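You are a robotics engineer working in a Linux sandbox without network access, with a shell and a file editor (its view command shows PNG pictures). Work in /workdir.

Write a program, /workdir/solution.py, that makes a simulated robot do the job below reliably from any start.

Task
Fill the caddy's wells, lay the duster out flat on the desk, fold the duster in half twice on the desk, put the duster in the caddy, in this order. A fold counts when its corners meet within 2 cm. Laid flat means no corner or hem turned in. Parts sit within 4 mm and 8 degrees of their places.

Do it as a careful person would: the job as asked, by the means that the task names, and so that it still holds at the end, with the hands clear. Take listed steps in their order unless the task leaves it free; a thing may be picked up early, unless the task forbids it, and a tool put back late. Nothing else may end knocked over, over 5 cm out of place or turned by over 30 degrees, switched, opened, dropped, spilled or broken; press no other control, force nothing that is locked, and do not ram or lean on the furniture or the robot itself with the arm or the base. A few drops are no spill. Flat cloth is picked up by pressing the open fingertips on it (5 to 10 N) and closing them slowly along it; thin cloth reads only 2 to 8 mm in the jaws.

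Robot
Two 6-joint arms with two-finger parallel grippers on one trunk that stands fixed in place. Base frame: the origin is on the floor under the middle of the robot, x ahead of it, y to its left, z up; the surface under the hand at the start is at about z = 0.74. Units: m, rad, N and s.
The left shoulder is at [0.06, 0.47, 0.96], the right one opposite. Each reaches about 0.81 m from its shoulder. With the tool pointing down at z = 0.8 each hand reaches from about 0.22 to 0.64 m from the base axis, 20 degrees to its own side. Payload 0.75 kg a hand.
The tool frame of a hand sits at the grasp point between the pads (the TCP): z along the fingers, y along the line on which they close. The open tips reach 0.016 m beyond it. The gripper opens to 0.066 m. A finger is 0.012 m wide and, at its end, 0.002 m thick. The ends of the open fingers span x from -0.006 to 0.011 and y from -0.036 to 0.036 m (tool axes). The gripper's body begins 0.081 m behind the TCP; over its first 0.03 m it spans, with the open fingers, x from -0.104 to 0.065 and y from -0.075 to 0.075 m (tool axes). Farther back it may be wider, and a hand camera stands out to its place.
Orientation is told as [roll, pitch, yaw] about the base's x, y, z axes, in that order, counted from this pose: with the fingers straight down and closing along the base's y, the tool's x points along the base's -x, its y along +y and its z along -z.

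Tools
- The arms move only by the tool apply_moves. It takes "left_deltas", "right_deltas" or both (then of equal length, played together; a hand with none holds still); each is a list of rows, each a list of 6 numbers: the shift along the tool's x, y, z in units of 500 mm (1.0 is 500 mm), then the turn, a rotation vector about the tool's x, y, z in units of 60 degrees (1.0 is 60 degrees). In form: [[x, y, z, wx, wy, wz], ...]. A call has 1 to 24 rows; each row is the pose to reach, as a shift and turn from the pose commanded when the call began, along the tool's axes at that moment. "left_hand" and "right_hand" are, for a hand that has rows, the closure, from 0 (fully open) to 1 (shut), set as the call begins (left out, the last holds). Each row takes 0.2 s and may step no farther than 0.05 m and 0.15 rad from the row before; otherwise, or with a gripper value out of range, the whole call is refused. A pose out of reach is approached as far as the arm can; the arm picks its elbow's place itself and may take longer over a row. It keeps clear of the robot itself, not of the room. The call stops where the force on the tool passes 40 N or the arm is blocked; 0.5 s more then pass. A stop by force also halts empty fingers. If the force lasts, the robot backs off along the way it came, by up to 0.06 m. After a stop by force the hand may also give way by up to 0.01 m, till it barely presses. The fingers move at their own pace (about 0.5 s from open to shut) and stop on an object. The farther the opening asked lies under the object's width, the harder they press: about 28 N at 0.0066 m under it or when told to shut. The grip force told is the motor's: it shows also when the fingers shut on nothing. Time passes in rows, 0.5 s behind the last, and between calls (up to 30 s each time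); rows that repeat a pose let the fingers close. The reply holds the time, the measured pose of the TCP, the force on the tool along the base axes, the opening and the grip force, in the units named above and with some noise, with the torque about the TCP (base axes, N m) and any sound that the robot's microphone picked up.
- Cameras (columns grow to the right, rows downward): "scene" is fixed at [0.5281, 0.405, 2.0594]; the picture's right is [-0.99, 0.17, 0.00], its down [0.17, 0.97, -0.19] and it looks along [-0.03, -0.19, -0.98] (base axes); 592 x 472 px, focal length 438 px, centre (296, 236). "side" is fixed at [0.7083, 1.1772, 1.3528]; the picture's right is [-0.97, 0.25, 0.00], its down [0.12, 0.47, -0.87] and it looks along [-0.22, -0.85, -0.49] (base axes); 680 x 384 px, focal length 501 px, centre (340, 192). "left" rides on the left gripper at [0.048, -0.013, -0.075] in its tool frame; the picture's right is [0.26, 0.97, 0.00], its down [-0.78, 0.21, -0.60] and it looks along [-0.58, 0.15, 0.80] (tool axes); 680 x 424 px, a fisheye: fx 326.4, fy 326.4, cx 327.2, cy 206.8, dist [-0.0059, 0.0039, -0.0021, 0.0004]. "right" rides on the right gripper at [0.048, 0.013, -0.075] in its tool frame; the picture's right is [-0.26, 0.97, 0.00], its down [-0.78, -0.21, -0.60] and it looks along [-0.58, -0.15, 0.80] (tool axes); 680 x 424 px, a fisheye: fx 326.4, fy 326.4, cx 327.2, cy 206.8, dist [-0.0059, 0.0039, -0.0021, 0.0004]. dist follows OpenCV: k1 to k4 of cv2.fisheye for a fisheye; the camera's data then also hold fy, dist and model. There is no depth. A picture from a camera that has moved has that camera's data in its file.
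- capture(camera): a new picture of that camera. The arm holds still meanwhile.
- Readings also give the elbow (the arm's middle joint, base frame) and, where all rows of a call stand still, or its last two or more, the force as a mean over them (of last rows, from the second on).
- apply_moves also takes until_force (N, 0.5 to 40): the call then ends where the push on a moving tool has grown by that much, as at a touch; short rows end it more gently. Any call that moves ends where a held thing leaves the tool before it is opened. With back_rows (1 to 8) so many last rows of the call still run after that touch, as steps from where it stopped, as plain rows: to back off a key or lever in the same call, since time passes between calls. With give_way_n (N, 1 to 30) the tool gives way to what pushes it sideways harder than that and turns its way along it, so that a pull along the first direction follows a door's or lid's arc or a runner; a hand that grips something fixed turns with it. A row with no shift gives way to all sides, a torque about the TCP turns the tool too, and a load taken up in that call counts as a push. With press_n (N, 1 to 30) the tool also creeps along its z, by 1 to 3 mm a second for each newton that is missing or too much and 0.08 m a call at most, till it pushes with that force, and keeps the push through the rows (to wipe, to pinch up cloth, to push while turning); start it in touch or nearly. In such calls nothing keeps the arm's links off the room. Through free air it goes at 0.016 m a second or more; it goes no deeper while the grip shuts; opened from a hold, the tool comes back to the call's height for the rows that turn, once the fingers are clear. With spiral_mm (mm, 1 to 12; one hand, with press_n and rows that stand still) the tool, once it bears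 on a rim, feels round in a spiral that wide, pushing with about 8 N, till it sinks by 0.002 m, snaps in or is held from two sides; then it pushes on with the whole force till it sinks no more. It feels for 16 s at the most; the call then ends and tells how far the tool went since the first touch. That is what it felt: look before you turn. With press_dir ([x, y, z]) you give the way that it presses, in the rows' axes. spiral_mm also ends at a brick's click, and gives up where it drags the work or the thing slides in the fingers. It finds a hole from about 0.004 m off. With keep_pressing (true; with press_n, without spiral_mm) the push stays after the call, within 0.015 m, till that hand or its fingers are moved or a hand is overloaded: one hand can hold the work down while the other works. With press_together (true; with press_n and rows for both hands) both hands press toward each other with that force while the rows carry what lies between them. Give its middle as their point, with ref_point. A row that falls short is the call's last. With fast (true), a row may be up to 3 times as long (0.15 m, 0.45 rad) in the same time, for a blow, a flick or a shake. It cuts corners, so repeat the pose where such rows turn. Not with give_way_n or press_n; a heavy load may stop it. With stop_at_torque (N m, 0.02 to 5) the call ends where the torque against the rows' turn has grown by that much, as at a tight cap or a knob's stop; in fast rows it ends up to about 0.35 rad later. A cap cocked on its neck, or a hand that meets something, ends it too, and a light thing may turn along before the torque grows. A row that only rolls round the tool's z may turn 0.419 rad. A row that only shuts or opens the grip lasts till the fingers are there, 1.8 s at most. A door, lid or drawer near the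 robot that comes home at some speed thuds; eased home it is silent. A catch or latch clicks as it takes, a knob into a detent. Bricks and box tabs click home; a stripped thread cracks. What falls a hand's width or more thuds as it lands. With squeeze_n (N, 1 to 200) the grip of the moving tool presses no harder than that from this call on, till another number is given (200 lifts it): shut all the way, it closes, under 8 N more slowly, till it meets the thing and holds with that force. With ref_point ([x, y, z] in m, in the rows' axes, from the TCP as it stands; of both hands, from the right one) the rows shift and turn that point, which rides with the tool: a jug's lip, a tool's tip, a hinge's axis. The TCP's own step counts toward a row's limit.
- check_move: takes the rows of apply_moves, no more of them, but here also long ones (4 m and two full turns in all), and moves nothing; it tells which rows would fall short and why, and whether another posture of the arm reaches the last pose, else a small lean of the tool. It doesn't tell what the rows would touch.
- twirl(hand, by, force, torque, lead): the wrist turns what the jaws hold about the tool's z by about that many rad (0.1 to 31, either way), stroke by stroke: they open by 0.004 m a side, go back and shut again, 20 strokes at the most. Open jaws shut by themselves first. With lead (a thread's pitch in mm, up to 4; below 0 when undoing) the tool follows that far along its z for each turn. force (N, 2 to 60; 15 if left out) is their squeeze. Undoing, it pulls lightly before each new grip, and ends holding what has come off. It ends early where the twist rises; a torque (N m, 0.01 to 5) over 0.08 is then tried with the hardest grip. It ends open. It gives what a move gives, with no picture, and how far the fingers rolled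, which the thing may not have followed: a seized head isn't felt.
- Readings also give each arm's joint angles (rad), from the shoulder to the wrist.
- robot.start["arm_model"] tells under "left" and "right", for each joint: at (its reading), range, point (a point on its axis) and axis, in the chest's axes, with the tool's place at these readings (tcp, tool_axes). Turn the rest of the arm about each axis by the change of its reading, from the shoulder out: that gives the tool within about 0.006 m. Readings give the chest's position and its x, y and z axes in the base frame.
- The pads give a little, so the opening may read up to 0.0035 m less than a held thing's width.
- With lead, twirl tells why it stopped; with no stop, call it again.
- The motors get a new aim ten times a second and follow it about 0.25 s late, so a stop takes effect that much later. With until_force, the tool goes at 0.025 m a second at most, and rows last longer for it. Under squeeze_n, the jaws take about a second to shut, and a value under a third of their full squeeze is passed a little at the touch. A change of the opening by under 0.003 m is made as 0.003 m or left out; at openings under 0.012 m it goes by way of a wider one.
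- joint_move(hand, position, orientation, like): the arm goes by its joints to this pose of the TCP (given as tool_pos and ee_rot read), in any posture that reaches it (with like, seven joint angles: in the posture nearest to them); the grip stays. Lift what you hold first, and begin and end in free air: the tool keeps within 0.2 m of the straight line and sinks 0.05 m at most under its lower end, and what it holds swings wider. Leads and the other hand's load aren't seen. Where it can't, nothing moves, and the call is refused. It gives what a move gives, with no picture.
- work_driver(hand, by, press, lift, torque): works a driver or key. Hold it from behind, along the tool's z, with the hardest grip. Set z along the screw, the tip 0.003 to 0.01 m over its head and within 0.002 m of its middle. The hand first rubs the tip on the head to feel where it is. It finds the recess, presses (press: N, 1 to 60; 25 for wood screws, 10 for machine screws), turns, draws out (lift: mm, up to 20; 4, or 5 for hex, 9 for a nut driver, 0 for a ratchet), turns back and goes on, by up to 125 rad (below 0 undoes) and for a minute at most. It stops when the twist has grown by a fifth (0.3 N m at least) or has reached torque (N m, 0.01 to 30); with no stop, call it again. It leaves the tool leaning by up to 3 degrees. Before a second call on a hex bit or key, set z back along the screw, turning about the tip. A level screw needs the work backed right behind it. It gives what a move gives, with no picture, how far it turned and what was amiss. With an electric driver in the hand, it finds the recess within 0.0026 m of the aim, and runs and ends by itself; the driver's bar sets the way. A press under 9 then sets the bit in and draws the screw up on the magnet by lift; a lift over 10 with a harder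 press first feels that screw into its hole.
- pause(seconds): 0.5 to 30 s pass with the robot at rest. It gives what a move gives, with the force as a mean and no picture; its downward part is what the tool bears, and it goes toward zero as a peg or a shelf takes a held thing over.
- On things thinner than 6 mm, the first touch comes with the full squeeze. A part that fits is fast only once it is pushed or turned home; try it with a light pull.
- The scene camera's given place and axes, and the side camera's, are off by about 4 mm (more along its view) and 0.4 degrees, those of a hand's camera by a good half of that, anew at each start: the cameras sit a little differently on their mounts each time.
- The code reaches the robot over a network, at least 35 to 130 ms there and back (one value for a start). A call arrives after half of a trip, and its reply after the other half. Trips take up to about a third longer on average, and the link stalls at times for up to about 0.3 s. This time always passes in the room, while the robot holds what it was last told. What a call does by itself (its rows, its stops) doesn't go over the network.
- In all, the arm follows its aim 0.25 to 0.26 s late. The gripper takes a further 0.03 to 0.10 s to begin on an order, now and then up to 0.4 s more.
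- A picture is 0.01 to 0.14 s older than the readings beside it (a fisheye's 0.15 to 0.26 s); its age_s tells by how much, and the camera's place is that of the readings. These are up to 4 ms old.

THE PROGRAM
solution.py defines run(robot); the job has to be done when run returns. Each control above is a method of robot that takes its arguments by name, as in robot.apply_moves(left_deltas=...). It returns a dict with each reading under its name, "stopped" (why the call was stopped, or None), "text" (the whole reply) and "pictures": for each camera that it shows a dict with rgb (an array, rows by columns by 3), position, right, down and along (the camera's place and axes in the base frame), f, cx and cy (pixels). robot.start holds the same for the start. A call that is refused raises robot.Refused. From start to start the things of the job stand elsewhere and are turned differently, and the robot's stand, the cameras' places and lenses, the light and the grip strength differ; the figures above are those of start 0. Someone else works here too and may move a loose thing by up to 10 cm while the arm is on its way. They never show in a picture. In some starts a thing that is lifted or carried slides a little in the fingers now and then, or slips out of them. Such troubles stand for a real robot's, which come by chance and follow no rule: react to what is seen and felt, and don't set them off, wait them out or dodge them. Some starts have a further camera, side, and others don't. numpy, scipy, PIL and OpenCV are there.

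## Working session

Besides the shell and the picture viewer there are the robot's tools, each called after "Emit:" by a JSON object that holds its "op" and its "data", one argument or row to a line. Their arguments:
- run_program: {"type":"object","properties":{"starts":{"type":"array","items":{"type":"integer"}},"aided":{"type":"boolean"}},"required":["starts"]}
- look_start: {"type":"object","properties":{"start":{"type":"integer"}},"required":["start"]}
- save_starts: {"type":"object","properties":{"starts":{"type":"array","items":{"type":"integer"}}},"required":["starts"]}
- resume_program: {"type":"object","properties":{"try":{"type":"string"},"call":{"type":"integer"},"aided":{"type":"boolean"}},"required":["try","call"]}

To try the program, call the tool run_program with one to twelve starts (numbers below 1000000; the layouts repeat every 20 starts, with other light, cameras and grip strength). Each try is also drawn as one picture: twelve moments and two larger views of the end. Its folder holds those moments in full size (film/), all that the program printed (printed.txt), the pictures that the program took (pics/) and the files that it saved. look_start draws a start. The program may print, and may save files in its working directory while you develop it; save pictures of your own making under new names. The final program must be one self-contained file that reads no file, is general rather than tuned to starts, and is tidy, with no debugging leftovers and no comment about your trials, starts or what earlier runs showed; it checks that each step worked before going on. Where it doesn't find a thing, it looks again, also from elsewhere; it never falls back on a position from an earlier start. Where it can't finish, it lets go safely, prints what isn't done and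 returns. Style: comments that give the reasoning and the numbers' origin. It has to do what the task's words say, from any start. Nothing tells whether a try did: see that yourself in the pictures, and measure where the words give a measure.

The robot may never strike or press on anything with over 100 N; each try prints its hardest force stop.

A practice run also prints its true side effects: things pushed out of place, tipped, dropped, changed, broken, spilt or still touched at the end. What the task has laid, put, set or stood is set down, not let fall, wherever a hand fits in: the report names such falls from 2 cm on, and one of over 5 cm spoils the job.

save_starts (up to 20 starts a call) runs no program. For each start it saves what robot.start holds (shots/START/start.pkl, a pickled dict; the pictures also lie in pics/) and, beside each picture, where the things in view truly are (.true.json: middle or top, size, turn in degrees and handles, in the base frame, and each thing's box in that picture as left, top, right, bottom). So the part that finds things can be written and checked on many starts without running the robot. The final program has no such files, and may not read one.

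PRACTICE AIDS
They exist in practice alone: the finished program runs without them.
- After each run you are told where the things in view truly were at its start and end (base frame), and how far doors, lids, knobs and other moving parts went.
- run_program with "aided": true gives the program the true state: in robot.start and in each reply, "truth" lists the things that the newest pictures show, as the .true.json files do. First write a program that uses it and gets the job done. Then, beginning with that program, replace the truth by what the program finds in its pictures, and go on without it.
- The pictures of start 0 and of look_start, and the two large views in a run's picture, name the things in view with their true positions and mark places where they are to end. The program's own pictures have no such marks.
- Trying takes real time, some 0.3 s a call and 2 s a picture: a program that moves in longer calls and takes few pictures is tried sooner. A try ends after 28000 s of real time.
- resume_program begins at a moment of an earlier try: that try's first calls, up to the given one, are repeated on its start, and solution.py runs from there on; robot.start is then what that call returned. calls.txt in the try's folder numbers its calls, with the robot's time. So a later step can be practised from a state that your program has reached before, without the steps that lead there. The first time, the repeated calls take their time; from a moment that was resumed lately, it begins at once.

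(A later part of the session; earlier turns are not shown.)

Emit:
{"op": "run_program", "data": {
  "starts": [5,15,16,18,22,32,37,44],
  "aided": true
}}

```text
start 5: the program ran to its end; ended at 515 s after 534 calls; force stops 0; side effects: none; picture: runs/012_start5/film.png
truly, at the start (base frame, m): caddy middle [0.555, -0.154, 0.76], turned -30.0 degrees; polish bottle middle [0.334, -0.279, 0.797], turned -120.0 degrees; pot brush middle [0.303, -0.385, 0.776], turned 178.0 degrees; pumice block middle [0.307, -0.193, 0.775], turned 146.0 degrees; dry sponge middle [0.317, -0.042, 0.782], turned -48.0 degrees; duster middle [0.468, 0.329, 0.763], its own corners [[0.596, 0.334, 0.762], [0.526, 0.395, 0.743], [0.396, 0.288, 0.744], [0.515, 0.205, 0.743]], 28% lying open; desk top [0.549, 0.14, 0.74], turned 90.0 degrees; caddy top [0.538, -0.184, 0.745], turned -30.0 degrees
truly, at the end (base frame, m): caddy middle [0.555, -0.163, 0.76], turned -32.0 degrees; polish bottle middle [0.53, -0.026, 0.802], turned -114.0 degrees; pot brush middle [0.588, -0.061, 0.781], turned -170.0 degrees; pumice block middle [0.644, -0.096, 0.78], turned 149.0 degrees; dry sponge middle [0.695, -0.127, 0.787], turned -32.0 degrees; duster middle [0.468, 0.329, 0.763], its own corners [[0.596, 0.334, 0.762], [0.526, 0.395, 0.743], [0.396, 0.288, 0.744], [0.515, 0.205, 0.743]], 28% lying open; desk top [0.549, 0.14, 0.74], turned 90.0 degrees; caddy top [0.537, -0.191, 0.745], turned -32.0 degrees
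 67    67s stroke [ -40. -200.   30.] left [-1. -5.  1.]
 93    93s pumic well r 0 5.1 3.8 0.4 s0.9/0 
117   121s pot b well r 0 4.1 0.2 s0.8/1 
151   156s dry s well r 17 1.0 0.8 3.5 2.9 1.1 s1.0/3 
217   218s polis well r 0 7.0 5.4 1.3 1.1 2.6 1.9 1.2 2.4 3.1 2.3 0.9 0.7 1.0 1.3 0.6 NOT (-85,-38,-5) tilt 0
280   276s polis well r 0 8.1 2.9 1.5 2.8 0.8 2.0 0.5 1.3 2.1 2.9 0.3 1.4 1.0 0.4 NOT (-84,-38,-5) tilt 0
346   337s polis well r 0 1.7 0.7 1.8 0.9 0.1 1.5 1.6 0.1 3.0 1.7 1.6 1.8 1.8 2.3 NOT (-81,-35,-5) tilt 0
407   394s polis well r 0 9.0 1.4 1.2 2.2 0.3 1.2 0.5 1.7 0.5 1.3 1.2 1.4 0.7 NOT (-79,-35,-5) tilt 0
467   449s polis well r 0 3.8 0.4 2.7 1.9 1.5 0.4 2.5 2.1 0.4 2.6 1.4 1.2 0.5 NOT (-77,-36,-5) tilt 0
504   486s polis well r 0 8.8 0.7 2.3 0.4 0.8 0.3 s0.9/1 
531   511s stroke [ 38. 194. -29.] left [-0.  8.  2.]

start 15: the program ran to its end; ended at 366 s after 366 calls; force stops 0; side effects: none; picture: runs/012_start15/film.png
truly, at the start (base frame, m): caddy middle [0.571, -0.321, 0.76], turned 1.0 degrees; polish bottle middle [0.288, -0.06, 0.797], turned 57.0 degrees; pot brush middle [0.345, -0.2, 0.776], turned 46.0 degrees; pumice block middle [0.352, -0.412, 0.775], turned 18.0 degrees; dry sponge middle [0.559, 0.001, 0.782], turned 141.0 degrees; duster middle [0.452, 0.218, 0.762], its own corners [[0.579, 0.204, 0.76], [0.52, 0.274, 0.744], [0.384, 0.181, 0.744], [0.477, 0.087, 0.743]], 28% lying open; desk top [0.599, 0.09, 0.74], turned 90.0 degrees; caddy top [0.572, -0.355, 0.745], turned 1.0 degrees
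truly, at the end (base frame, m): caddy middle [0.57, -0.322, 0.76], turned 2.0 degrees; polish bottle middle [0.473, -0.221, 0.802], turned -40.0 degrees; pot brush middle [0.541, -0.22, 0.781], turned -18.0 degrees; pumice block middle [0.606, -0.218, 0.78], turned 2.0 degrees; dry sponge middle [0.666, -0.217, 0.787], turned -177.0 degrees; duster middle [0.452, 0.218, 0.762], its own corners [[0.579, 0.204, 0.76], [0.52, 0.274, 0.744], [0.384, 0.181, 0.744], [0.477, 0.087, 0.743]], 28% lying open; desk top [0.599, 0.09, 0.74], turned 90.0 degrees; caddy top [0.571, -0.356, 0.745], turned 2.0 degrees
 64    62s stroke [-20. -40.  20.] left [-8.  3.  2.]
 90    89s pumic well r 0 3.6 1.2 0.9 s1.0/4 
113   114s pot b well r 0 0.4 0.4 s1.0/1 
162   165s polis well r 0 5.6 0.7 1.9 0.3 2.1 1.7 1.4 1.2 1.5 0.7 NOT (-67,276,-5) tilt 0
217   220s polis well r 0 4.7 0.6 2.0 0.8 0.4 0.4 1.3 2.2 2.0 2.5 0.4 NOT (-76,283,-5) tilt 0
293   288s polis well r 34 5.9 21.9 3.5 0.2 6.6 5.4 2.1 8.0 6.4 4.3 5.7 0.5 4.0 10.6 6.6 6.3 5.1 1.7 s0.5/0 NOT (2,-1,0) tilt 0
314   314s dry s desk r 34 NOT (-99,221,-5) tilt 0
341   342s dry s well r 8 3.5 0.7 s1.0/3 
363   363s stroke [ 11.  42. -18.] left [ 1. -1.  0.]

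start 16: the program ran to its end; ended at 329 s after 307 calls; force stops 0; side effects: none; picture: runs/012_start16/film.png
truly, at the start (base frame, m): caddy middle [0.606, -0.1, 0.76], turned 2.0 degrees; polish bottle middle [0.337, 0.009, 0.797], turned -161.0 degrees; pot brush middle [0.396, -0.306, 0.776], turned -147.0 degrees; pumice block middle [0.41, -0.194, 0.775], turned -75.0 degrees; dry sponge middle [0.423, 0.116, 0.782], turned -151.0 degrees; duster middle [0.433, 0.427, 0.762], its own corners [[0.56, 0.425, 0.761], [0.499, 0.495, 0.743], [0.349, 0.395, 0.744], [0.458, 0.291, 0.743]], 28% lying open; desk top [0.549, 0.24, 0.74], turned 90.0 degrees; caddy top [0.607, -0.134, 0.745], turned 2.0 degrees
truly, at the end (base frame, m): caddy middle [0.608, -0.102, 0.76], turned 3.0 degrees; polish bottle middle [0.507, -0.006, 0.802], turned 86.0 degrees; pot brush middle [0.574, -0.002, 0.781], turned 149.0 degrees; pumice block middle [0.642, 0.002, 0.78], turned -177.0 degrees; dry sponge middle [0.702, 0.007, 0.787], turned -176.0 degrees; duster middle [0.433, 0.427, 0.762], its own corners [[0.56, 0.425, 0.761], [0.499, 0.495, 0.743], [0.349, 0.395, 0.744], [0.458, 0.291, 0.743]], 28% lying open; desk top [0.549, 0.24, 0.74], turned 90.0 degrees; caddy top [0.61, -0.136, 0.745], turned 3.0 degrees
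 71    75s stroke [  60. -160.   70.] left [ 0. -2.  0.]
140   142s pumic well r 8 10.2 0.6 2.2 0.8 0.7 1.3 1.3 3.9 1.5 0.9 1.1 2.3 1.6 1.6 2.1 1.0 NOT (-66,159,-5) tilt 0
175   177s pumic well r 8 9.3 3.2 3.5 3.4 1.4 s1.0/2 
204   209s pot b well r 0 3.7 1.1 1.0 0.6 s1.0/1 
235   245s dry s well r 34 5.7 1.2 1.1 1.2 s1.0/-2 
263   278s polis well r 0 3.7 1.2 0.5 s0.9/-3 
290   306s stroke [-61. 158. -70.] left [-12.  23.  -9.]
304   325s stroke [-11.  23.  -9.] left [-5.  2. -1.]

start 18: the program ran to its end; ended at 217 s after 212 calls; force stops 0; side effects: none; picture: runs/012_start18/film.png
truly, at the start (base frame, m): caddy middle [0.591, 0.066, 0.76], turned 112.0 degrees; polish bottle middle [0.284, -0.068, 0.797], turned 121.0 degrees; pot brush middle [0.307, -0.238, 0.776], turned -111.0 degrees; pumice block middle [0.354, 0.134, 0.775], turned 35.0 degrees; dry sponge middle [0.296, 0.003, 0.782], turned -100.0 degrees; duster middle [0.468, 0.536, 0.766], its own corners [[0.588, 0.486, 0.757], [0.544, 0.588, 0.743], [0.38, 0.527, 0.743], [0.45, 0.396, 0.759]], 26% lying open; desk top [0.599, 0.29, 0.74], turned 90.0 degrees; caddy top [0.623, 0.079, 0.745], turned 112.0 degrees
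truly, at the end (base frame, m): caddy middle [0.551, -0.053, 0.76], turned 117.0 degrees; polish bottle middle [0.503, -0.184, 0.802], turned -167.0 degrees; pot brush middle [0.471, -0.124, 0.781], turned -131.0 degrees; pumice block middle [0.44, -0.065, 0.78], turned -63.0 degrees; dry sponge middle [0.414, -0.011, 0.787], turned -62.0 degrees; duster middle [0.468, 0.536, 0.766], its own corners [[0.588, 0.486, 0.757], [0.544, 0.588, 0.743], [0.38, 0.527, 0.743], [0.45, 0.396, 0.759]], 26% lying open; desk top [0.599, 0.29, 0.74], turned 90.0 degrees; caddy top [0.581, -0.038, 0.745], turned 117.0 degrees
 65    65s stroke [ -60. -160.    0.] left [-4. -4. -0.]
104   105s pumic well l 25 4.4 3.0 1.7 0.6 1.6 0.6 s1.0/-0 
129   133s pot b well r 0 14.5 4.3 0.8 s1.0/2 
153   159s dry s well r 0 5.6 0.6 s1.0/4 
187   194s polis well r 0 4.5 1.0 1.2 2.5 0.7 s0.9/-1 
209   213s stroke [ 55. 155.  -0.] left [ 40. 119.  -4.]
<run_path>.Trouble: no hand can take hold of the caddy
 [('run', 1698), ('slide_caddy', 1333), ('stroke', 1693), ('stroke', 1287)]

start 22: the program ran to its end; ended at 200 s after 194 calls; force stops 0; side effects: none; picture: runs/012_start22/film.png
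truly, at the start (base frame, m): caddy middle [0.636, -0.173, 0.76], turned -146.0 degrees; polish bottle middle [0.339, -0.124, 0.797], turned -72.0 degrees; pot brush middle [0.334, -0.386, 0.776], turned -114.0 degrees; pumice block middle [0.325, -0.215, 0.775], turned -35.0 degrees; dry sponge middle [0.313, -0.001, 0.782], turned -68.0 degrees; duster middle [0.444, 0.367, 0.763], its own corners [[0.552, 0.294, 0.757], [0.535, 0.406, 0.743], [0.363, 0.375, 0.743], [0.398, 0.24, 0.747]], 28% lying open; desk top [0.549, 0.14, 0.74], turned 90.0 degrees; caddy top [0.617, -0.145, 0.745], turned -146.0 degrees
truly, at the end (base frame, m): caddy middle [0.64, -0.177, 0.76], turned -145.0 degrees; polish bottle middle [0.776, -0.207, 0.802], turned -103.0 degrees; pot brush middle [0.721, -0.246, 0.781], turned -102.0 degrees; pumice block middle [0.665, -0.283, 0.78], turned 34.0 degrees; dry sponge middle [0.615, -0.318, 0.787], turned 34.0 degrees; duster middle [0.444, 0.367, 0.763], its own corners [[0.552, 0.294, 0.757], [0.535, 0.406, 0.743], [0.363, 0.375, 0.743], [0.398, 0.24, 0.747]], 28% lying open; desk top [0.549, 0.14, 0.74], turned 90.0 degrees; caddy top [0.62, -0.149, 0.745], turned -145.0 degrees
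 63    60s stroke [ -80. -120.  -30.] left [ 1. -1. -0.]
 90    88s pumic well r 0 4.5 1.2 0.8 s1.0/3 
113   116s pot b well r 0 2.1 0.3 s1.0/2 
145   149s dry s well r 0 7.8 1.8 1.3 3.6 1.4 s1.0/-0 
168   175s polis well r 8 1.9 0.5 s0.9/-1 
191   196s stroke [ 83. 119.  30.] left [-1.  2. -0.]

start 32: the program ran to its end; ended at 241 s after 213 calls; force stops 0; side effects: none; picture: runs/012_start32/film.png
truly, at the start (base frame, m): caddy middle [0.704, -0.207, 0.76], turned -154.0 degrees; polish bottle middle [0.303, -0.29, 0.797], turned -107.0 degrees; pot brush middle [0.466, -0.448, 0.776], turned 98.0 degrees; pumice block middle [0.367, -0.2, 0.775], turned -166.0 degrees; dry sponge middle [0.431, 0.031, 0.782], turned 63.0 degrees; duster middle [0.408, 0.23, 0.764], its own corners [[0.529, 0.264, 0.753], [0.445, 0.318, 0.743], [0.32, 0.174, 0.744], [0.491, 0.125, 0.743]], 27% lying open; desk top [0.599, 0.09, 0.74], turned 90.0 degrees; caddy top [0.689, -0.176, 0.745], turned -154.0 degrees
truly, at the end (base frame, m): caddy middle [0.705, -0.217, 0.76], turned -154.0 degrees; polish bottle middle [0.835, -0.268, 0.802], turned -73.0 degrees; pot brush middle [0.775, -0.298, 0.781], turned 173.0 degrees; pumice block middle [0.714, -0.328, 0.78], turned -154.0 degrees; dry sponge middle [0.661, -0.354, 0.787], turned 27.0 degrees; duster middle [0.408, 0.23, 0.764], its own corners [[0.529, 0.264, 0.753], [0.445, 0.318, 0.743], [0.32, 0.174, 0.744], [0.491, 0.125, 0.743]], 27% lying open; desk top [0.599, 0.09, 0.74], turned 90.0 degrees; caddy top [0.69, -0.186, 0.745], turned -154.0 degrees
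 70    76s stroke [-60. -80. -70.] left [-3. -2. -1.]
103   109s pumic well r 0 6.9 1.6 1.8 2.7 0.5 s1.0/-0 
130   141s pot b well r 0 3.7 1.1 0.9 s1.0/1 
153   171s dry s well r 17 2.3 0.6 s1.0/-2 
181   205s polis well r 8 2.3 0.9 0.8 s0.9/-3 
210   237s stroke [56. 76. 69.] left [-2.  8.  0.]

start 37: the program ran to its end; ended at 260 s after 254 calls; force stops 0; side effects: none; picture: runs/012_start37/film.png
truly, at the start (base frame, m): caddy middle [0.672, -0.3, 0.76], turned -30.0 degrees; polish bottle middle [0.451, -0.355, 0.797], turned 84.0 degrees; pot brush middle [0.386, -0.222, 0.776], turned 171.0 degrees; pumice block middle [0.361, -0.353, 0.775], turned 14.0 degrees; dry sponge middle [0.325, -0.127, 0.782], turned -92.0 degrees; duster middle [0.38, 0.298, 0.762], its own corners [[0.5, 0.239, 0.757], [0.471, 0.332, 0.743], [0.297, 0.296, 0.744], [0.324, 0.173, 0.757]], 28% lying open; desk top [0.549, 0.04, 0.74], turned 90.0 degrees; caddy top [0.655, -0.329, 0.745], turned -30.0 degrees
truly, at the end (base frame, m): caddy middle [0.67, -0.3, 0.76], turned -30.0 degrees; polish bottle middle [0.64, -0.164, 0.802], turned -1.0 degrees; pot brush middle [0.698, -0.197, 0.781], turned 2.0 degrees; pumice block middle [0.756, -0.229, 0.78], turned -30.0 degrees; dry sponge middle [0.807, -0.258, 0.787], turned 150.0 degrees; duster middle [0.38, 0.298, 0.762], its own corners [[0.5, 0.239, 0.757], [0.471, 0.332, 0.743], [0.297, 0.296, 0.744], [0.324, 0.173, 0.757]], 28% lying open; desk top [0.549, 0.04, 0.74], turned 90.0 degrees; caddy top [0.653, -0.33, 0.745], turned -30.0 degrees
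 60    60s stroke [  0. -60.  90.] left [  0. -35.  54.]
 84    83s stroke [  0. -35.  54.] left [ 2. -5. -0.]
108   111s pumic well r 0 0.9 0.6 s1.0/2 
121   126s pot b well r 0 NOT (-13,279,-4) tilt 0
154   160s pot b well r 0 7.1 2.3 1.9 1.1 s1.0/1 
191   196s dry s well r 17 2.2 2.2 1.8 1.4 1.8 1.5 s1.0/-2 
218   225s polis well r 0 0.6 1.1 0.5 s0.9/-1 
251   256s stroke [  1.  55. -90.] left [-1. -1.  0.]

start 44: the program ran to its end; ended at 266 s after 239 calls; force stops 0; side effects: none; picture: runs/012_start44/film.png
truly, at the start (base frame, m): caddy middle [0.577, -0.357, 0.76], turned 35.0 degrees; polish bottle middle [0.339, -0.032, 0.797], turned -63.0 degrees; pot brush middle [0.287, -0.382, 0.776], turned 130.0 degrees; pumice block middle [0.275, -0.234, 0.775], turned 178.0 degrees; dry sponge middle [0.333, -0.173, 0.782], turned 18.0 degrees; duster middle [0.31, 0.287, 0.762], its own corners [[0.435, 0.266, 0.76], [0.379, 0.338, 0.745], [0.239, 0.25, 0.744], [0.328, 0.152, 0.743]], 28% lying open; desk top [0.499, 0.09, 0.74], turned 90.0 degrees; caddy top [0.596, -0.385, 0.745], turned 35.0 degrees
truly, at the end (base frame, m): caddy middle [0.577, -0.357, 0.76], turned 35.0 degrees; polish bottle middle [0.44, -0.325, 0.802], turned -108.0 degrees; pot brush middle [0.497, -0.288, 0.781], turned 144.0 degrees; pumice block middle [0.551, -0.248, 0.78], turned -145.0 degrees; dry sponge middle [0.599, -0.217, 0.787], turned 36.0 degrees; duster middle [0.31, 0.287, 0.762], its own corners [[0.435, 0.266, 0.76], [0.379, 0.338, 0.745], [0.239, 0.25, 0.744], [0.328, 0.152, 0.743]], 28% lying open; desk top [0.499, 0.09, 0.74], turned 90.0 degrees; caddy top [0.596, -0.385, 0.745], turned 35.0 degrees
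139   153s pumic well r 0 0.8 1.4 1.0 1.1 s1.0/0 
171   189s pot b well r 0 5.0 0.9 1.7 1.3 0.6 s1.0/1 
203   225s dry s well r 8 5.0 2.4 1.9 1.2 0.3 s1.0/-2 
236   262s polis well r 0 4.4 1.8 1.0 0.6 1.2 0.6 s0.9/-1
```

```bash
cd /workdir && wc -l src/*.py dev/*.py && cat src/00_head.py src/10_geometry.py src/20_arms.py
```

```text
     7 src/00_head.py
   101 src/10_geometry.py
   235 src/20_arms.py
   188 src/30_camera.py
    50 src/35_solids.py
   188 src/40_survey.py
   106 src/45_outline.py
   188 src/47_things.py
   119 src/50_worker.py
   158 src/60_caddy.py
   303 src/65_fill.py
     7 dev/build.py
    95 dev/cloth_lib.py
    18 dev/crop.py
     7 dev/crop2.py
    30 dev/exp1.py
    36 dev/exp2.py
    32 dev/exp3.py
    69 dev/exp4.py
    65 dev/exp5.py
    89 dev/exp6.py
    21 dev/exp7.py
    28 dev/exp8.py
    19 dev/exp9.py
    51 dev/fit0.py
    52 dev/fit1.py
    36 dev/fit2.py
    15 dev/item_crops.py
    17 dev/kin0.py
     3 dev/layouts.py
    34 dev/logger.py
    15 dev/mont.py
    23 dev/plot_lay.py
    35 dev/probe_lib.py
    28 dev/replay.py
    12 dev/showlog.py
  1641 dev/sol.py
    21 dev/t_colours.py
    27 dev/t_fit.py
    21 dev/t_outline.py
    42 dev/t_plan.py
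    14 dev/t_press.py
    16 dev/t_profile.py
    14 dev/t_scene.py
    11 dev/t_spot.py
    15 dev/t_spot2.py
     8 dev/truth.py
    16 dev/vis0.py
  4326 total
"""Fill the caddy's wells, spread the duster, fold it twice and lay it in the caddy."""
import itertools

import cv2
import numpy as np
from scipy.spatial.transform import Rotation

# ---------------------------------------------------------------------------------------------
# Geometry. Poses are 4 x 4 matrices, lengths are in m, angles in rad.
# ---------------------------------------------------------------------------------------------
UP = np.array([0.0, 0.0, 1.0])
DOWN_AXES = np.diag([-1.0, 1.0, -1.0])      # the tool's axes at roll = pitch = yaw = 0
DESK_Z = 0.74


class Trouble(Exception):
    """A step can't be done; the text tells which."""


def turn(vector):
    return cv2.Rodrigues(np.asarray(vector, float))[0]


def turn_vector(matrix):
    return Rotation.from_matrix(matrix).as_rotvec()


def about_z(angle):
    c, s = np.cos(angle), np.sin(angle)
    return np.array([[c, -s, 0], [s, c, 0], [0, 0, 1]])


def about_y(angle):
    c, s = np.cos(angle), np.sin(angle)
    return np.array([[c, 0, s], [0, 1, 0], [-s, 0, c]])


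def pose(position, axes=np.eye(3)):
    matrix = np.eye(4)
    matrix[:3, :3], matrix[:3, 3] = axes, position
    return matrix


def nudge(six):
    """The pose of a small shift and rotation vector."""
    return pose(six[:3], turn(six[3:]))


def on_desk(place):
    """The pose of a thing that stands on the desk at (x, y, yaw)."""
    return pose([place[0], place[1], DESK_Z], about_z(place[2]))


def inverse(matrix):
    return pose(-matrix[:3, :3].T @ matrix[:3, 3], matrix[:3, :3].T)


def carry(matrix, points):
    return np.asarray(points, float) @ matrix[:3, :3].T + matrix[:3, 3]


def shifted(matrix, shift):
    return pose(matrix[:3, 3] + shift, matrix[:3, :3])


def tool_axes(yaw, lean=0.0):
    """Fingers down, leaning their tips toward the heading yaw; they close across that heading."""
    return about_z(yaw) @ about_y(-lean) @ DOWN_AXES


def wrap(angle):
    return (angle + np.pi) % (2 * np.pi) - np.pi


def heading(vector):
    return np.arctan2(vector[1], vector[0])


def toward(angle):
    return np.array([np.cos(angle), np.sin(angle)])


def norm(vector):
    return np.linalg.norm(vector, axis=-1)


def unit(vector):
    return vector / (norm(vector)[..., None] + 1e-12)


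def gap(a, b):
    """The distance and the angle between two poses."""
    cosine = (np.trace(a[:3, :3].T @ b[:3, :3]) - 1) / 2
    return norm(a[:3, 3] - b[:3, 3]), np.arccos(np.clip(cosine, -1, 1))


def between(a, b, part):
    spin = turn_vector(b[:3, :3] @ a[:3, :3].T)
    return pose(a[:3, 3] + part * (b[:3, 3] - a[:3, 3]), turn(part * spin) @ a[:3, :3])


def line(a, b, step=0.03, count=None):
    """The poses of a straight move from a (left out) to b."""
    distance, angle = gap(a, b)
    count = count or max(1, int(np.ceil(max(distance / step, angle / 0.11))))
    return [between(a, b, k / count) for k in range(1, count + 1)]


# ---------------------------------------------------------------------------------------------
# The arms. The links' lengths and the joints' ranges are those of robot.start["arm_model"].
# ---------------------------------------------------------------------------------------------
UPPER_ARM, UPPER_ARM_KINK, FOREARM, HAND_LENGTH = 0.3059, 0.1965, 0.3, 0.2
JOINT_LOW = np.array([-3.0, -1.75, 0.33, -2.95, -1.75, -2.95])   # the elbow stays a little bent
JOINT_HIGH = np.array([3.0, 1.17, 3.0, 2.95, 2.1, 2.95])
FULL_OPENING = 0.066
TIP_LENGTH = 0.016                          # from the TCP to the fingers' ends


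class Arm:
    """One arm. Its joint angles are counted as the right arm's; the left one is its mirror."""

    def __init__(self, name):
        self.name = name
        self.side = 1 if name == "left" else -1
        self.signs = np.array([-self.side, 1, 1, -self.side, 1, -self.side])
        self.shoulder = np.array([0.06, 0.47 * self.side, 0.96])
        self.offsets = np.zeros(6)          # true minus read angles, found by the Survey
        self.aim = None                     # the pose that was last commanded
        self.aim_joints = None
        self.drift = np.zeros((2, 6))       # what lag() lacks, for falling and rising angles

    def note(self, reply):
        angles = np.array(reply[self.name + "_joint angles"])
        self.joints = angles[[0, 1, 3, 4, 5, 6]] * self.signs
        axes = Rotation.from_euler("xyz", reply[self.name + "_ee_rot"]).as_matrix() @ DOWN_AXES
        self.read = pose(reply[self.name + "_tool_pos"], axes)
        self.width = reply[self.name + "_width"]
        self.force = np.array(reply[self.name + "_force"])

    def links(self, joints):
        """The elbow's place, the wrist's place and the tool's pose."""
        base = about_z(joints[0])
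        forearm = base @ about_y(joints[1] + joints[2])
        axes = forearm @ about_z(joints[3]) @ about_y(joints[4]) @ about_z(joints[5])
        elbow = self.shoulder + UPPER_ARM * (base @ about_y(joints[1] + UPPER_ARM_KINK))[:, 2]
        wrist = elbow + FOREARM * forearm[:, 2]
        return elbow, wrist, pose(wrist + HAND_LENGTH * axes[:, 2], axes)

    def forward(self, joints):
        return self.links(joints)[2]

    def solve(self, target):
        """The true joint angles for a tool pose (elbow up, wrist bent down), or None."""
        reach = target[:3, 3] - HAND_LENGTH * target[:3, 2] - self.shoulder
        cosine = (reach @ reach - UPPER_ARM ** 2 - FOREARM ** 2) / (2 * UPPER_ARM * FOREARM)
        if abs(cosine) > 1:
            return None
        bend = np.arccos(cosine)
        rise = np.arctan2(norm(reach[:2]), reach[2]) - np.arctan2(
            FOREARM * np.sin(bend), UPPER_ARM + FOREARM * cosine)
        wrist = (about_z(heading(reach)) @ about_y(rise + bend)).T @ target[:3, :3]
        joints = np.array([heading(reach), rise - UPPER_ARM_KINK, bend + UPPER_ARM_KINK,
                           heading(wrist[:, 2]), np.arccos(np.clip(wrist[2, 2], -1, 1)),
                           np.arctan2(wrist[2, 1], -wrist[2, 0])])
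        read = joints - self.offsets
        return joints if np.all((read > JOINT_LOW) & (read < JOINT_HIGH)) else None

    def reaches(self, *targets):
        """Whether the arm can go through these poses with a spare bend in elbow and wrist."""
        last = None
        for target in targets:
            joints = self.solve(target)
            if joints is None or joints[2] < 0.48 or joints[4] < 0.3:
                return False
            if last is not None and np.abs(joints - last)[[3, 5]].max() > 2.2:
                return False                # the wrist would have to pass its end stop
            last = joints
        return True

    def over(self, target, z):
        """That pose raised to z, and drawn in if the arm is too short for it there (or None)."""
        inward = np.r_[unit((self.shoulder - target[:3, 3])[:2]), 0]
        raised = (shifted(target, UP * max(z - target[2, 3], 0) + inward * draw)
                  for draw in np.arange(0, 0.15, 0.01))
        return next((where for where in raised if self.reaches(where)), None)

    def arc(self, a, b, step=0.03):
        """The poses from a (left out) to b when all joints turn evenly; all are in reach."""
        first, last = self.solve(a), self.solve(b)
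        if first is None or last is None:
            return line(a, b, step)
        count = max(len(line(a, b, step)), int(np.abs(last - first).max() / 0.13) + 1)
        return [self.forward(joints) for joints in np.linspace(first, last, count + 1)[1:]]

    def correction(self, joints, offsets):
        """What turns a pose that is read at these angles into the true one."""
        return self.forward(joints + offsets) @ inverse(self.forward(joints))

    @property
    def pose(self):
        return self.correction(self.joints, self.offsets) @ self.read

    def lag(self, joints, way):
        """How far each joint rests from its command after turning this way (+1 or -1).

        Measured in free air: the shoulder sags and sticks the more, the farther the wrist is out.
        """
        out = norm((self.links(joints)[1] - self.shoulder)[:2])
        falling = np.array([0.002, 0.004 + 0.085 * out, 0.013, 0.002, 0.006, 0.006])
        rising = np.array([-0.002, -0.017 + 0.05 * out, -0.0045, -0.002, -0.002, -0.006])
        return np.where(way > 0, rising + self.drift[1], falling + self.drift[0])

    def commands(self, path, dead=0.0008):
        """Joint commands, a row for each true pose, that lead each joint by its friction."""
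        at = self.solve(self.pose)
        at = self.joints if at is None else at - self.offsets
        command, rows = self.aim_joints, []
        self.ways = np.zeros(6)
        for target in path:
            if target is not None:
                joints = self.solve(target)
                if joints is None:
                    raise Trouble(f"the {self.name} arm can't reach {target[:3, 3].round(2)}")
                joints = joints - self.offsets
                moves = np.abs(joints - at) > dead
                self.ways = np.where(moves, np.sign(joints - at), self.ways)
                command = np.where(moves, joints - self.lag(joints, joints - at), command)
                at = np.where(moves, joints, at)
            rows.append(command)
        self.goal_joints = at
        return rows

    def learn(self):
        """After a move in free air, take up part of what each joint has missed its goal by."""
        at = self.solve(self.pose)
        if at is not None:
            miss = np.clip(at - self.offsets - self.goal_joints, -0.008, 0.008)
            for row, way in enumerate((-1, 1)):
                self.drift[row] += np.where(self.ways == way, 0.6 * miss, 0)
            self.drift = np.clip(self.drift, -0.02, 0.02)


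class Body:
    """Moves the arms to true poses."""

    def __init__(self, robot):
        self.robot = robot
        self.left, self.right = Arm("left"), Arm("right")
        self.arms = (self.left, self.right)
        self.note(robot.start)
        for arm in self.arms:
            arm.aim, arm.aim_joints = arm.read, arm.joints

    def note(self, reply):
        for arm in self.arms:
            arm.note(reply)
        return reply["stopped"]

    def swing(self, arm, target):
        """Go by the joints, through free air. This also makes the commanded pose known anew."""
        commanded, arm.aim_joints = arm.aim_joints, arm.joints
        joints = arm.commands([target], dead=-1)[0]
        aim = arm.forward(joints)
        angles = Rotation.from_matrix(aim[:3, :3] @ DOWN_AXES).as_euler("xyz")
        try:
            stopped = self.note(self.robot.joint_move(
                hand=arm.name, position=aim[:3, 3].tolist(), orientation=angles.tolist(),
                like=np.insert(joints * arm.signs, 2, 0.0).tolist()))
        except self.robot.Refused:
            arm.aim_joints = commanded
            return self.follow({arm: arm.arc(arm.pose, target)})
        arm.aim, arm.aim_joints = (arm.read, arm.joints) if stopped else (aim, joints)
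        return stopped

    def follow(self, paths, openings=None, rest=0, free=False, **options):
        """Lead the hands through true poses, one a row (None: stay). Tells why it was stopped."""
        length = max(map(len, paths.values())) + rest
        stopped = self.play({arm: arm.commands(path + [None] * (length - len(path)))
                             for arm, path in paths.items()}, openings, **options)
        if free and not stopped:
            for arm in paths:
                arm.learn()
        return stopped

    def press(self, depths):
        """Lower the commands of hands that rest on something, so that they bear on it harder."""
        aims = {arm: arm.solve(shifted(arm.aim, -UP * depth)) for arm, depth in depths.items()}
        return self.play({arm: [arm.aim_joints if aim is None else aim] * 2
                          for arm, aim in aims.items()})

    def play(self, commands, openings=None, **options):
        """Send rows of joint commands."""
        joints = {arm: [arm.aim_joints] + rows for arm, rows in commands.items()}
        rows = {arm: [] for arm in commands}
        for k in range(max(map(len, commands.values()))):
            # A row may step 0.05 m and 0.15 rad; longer steps are split, for both hands alike.
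            for parts in itertools.count(1):
                pieces = {arm: np.linspace(q[k], q[k + 1], parts + 1) for arm, q in joints.items()}
                steps = [gap(arm.forward(a), arm.forward(b))
                         for arm, piece in pieces.items() for a, b in zip(piece, piece[1:])]
                if np.all(np.array(steps) < [0.048, 0.145]):
                    break
            for arm, piece in pieces.items():
                rows[arm] += list(piece[1:])
        for first in range(0, len(rows[arm]), 24):
            call, aims = dict(options), {}
            for arm in commands:
                aims[arm] = [arm.forward(q) for q in rows[arm][first:first + 24]]
                steps = [inverse(arm.aim) @ aim for aim in aims[arm]]
                call[arm.name + "_deltas"] = [
                    np.r_[s[:3, 3] / 0.5, turn_vector(s[:3, :3]) / (np.pi / 3)].tolist()
                    for s in steps]
                if first == 0 and openings and arm in openings:
                    call[arm.name + "_hand"] = float(np.clip(1 - openings[arm] / FULL_OPENING, 0, 1))
            stopped = self.note(self.robot.apply_moves(**call))
            for arm in commands:
                if stopped:                 # the robot then commands the pose that it reads
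                    arm.aim, arm.aim_joints = arm.read, arm.joints
                else:
                    arm.aim, arm.aim_joints = aims[arm][-1], rows[arm][first:first + 24][-1]
            if stopped:
                return stopped
        return None

    def go(self, targets, step=0.03, **options):
        """Move the hands in straight lines, arriving together."""
        count = max(len(line(arm.pose, target, step)) for arm, target in targets.items())
        return self.follow({arm: line(arm.pose, target, count=count)
                            for arm, target in targets.items()}, **options)

    def settle(self, targets, within=0.001, tries=3, **options):
        """Move in free air, and correct the move until the hands are there."""
        for _ in range(tries):
            stopped = self.go(targets, rest=1, free=True, **options)
            misses = [gap(arm.pose, target) for arm, target in targets.items()]
            if stopped or all(d < within and a < 0.006 + 4 * within for d, a in misses):
                break
        return stopped

    def grip(self, openings, rows=1, **options):
        return self.follow({arm: [None] * rows for arm in openings}, openings, **options)
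```

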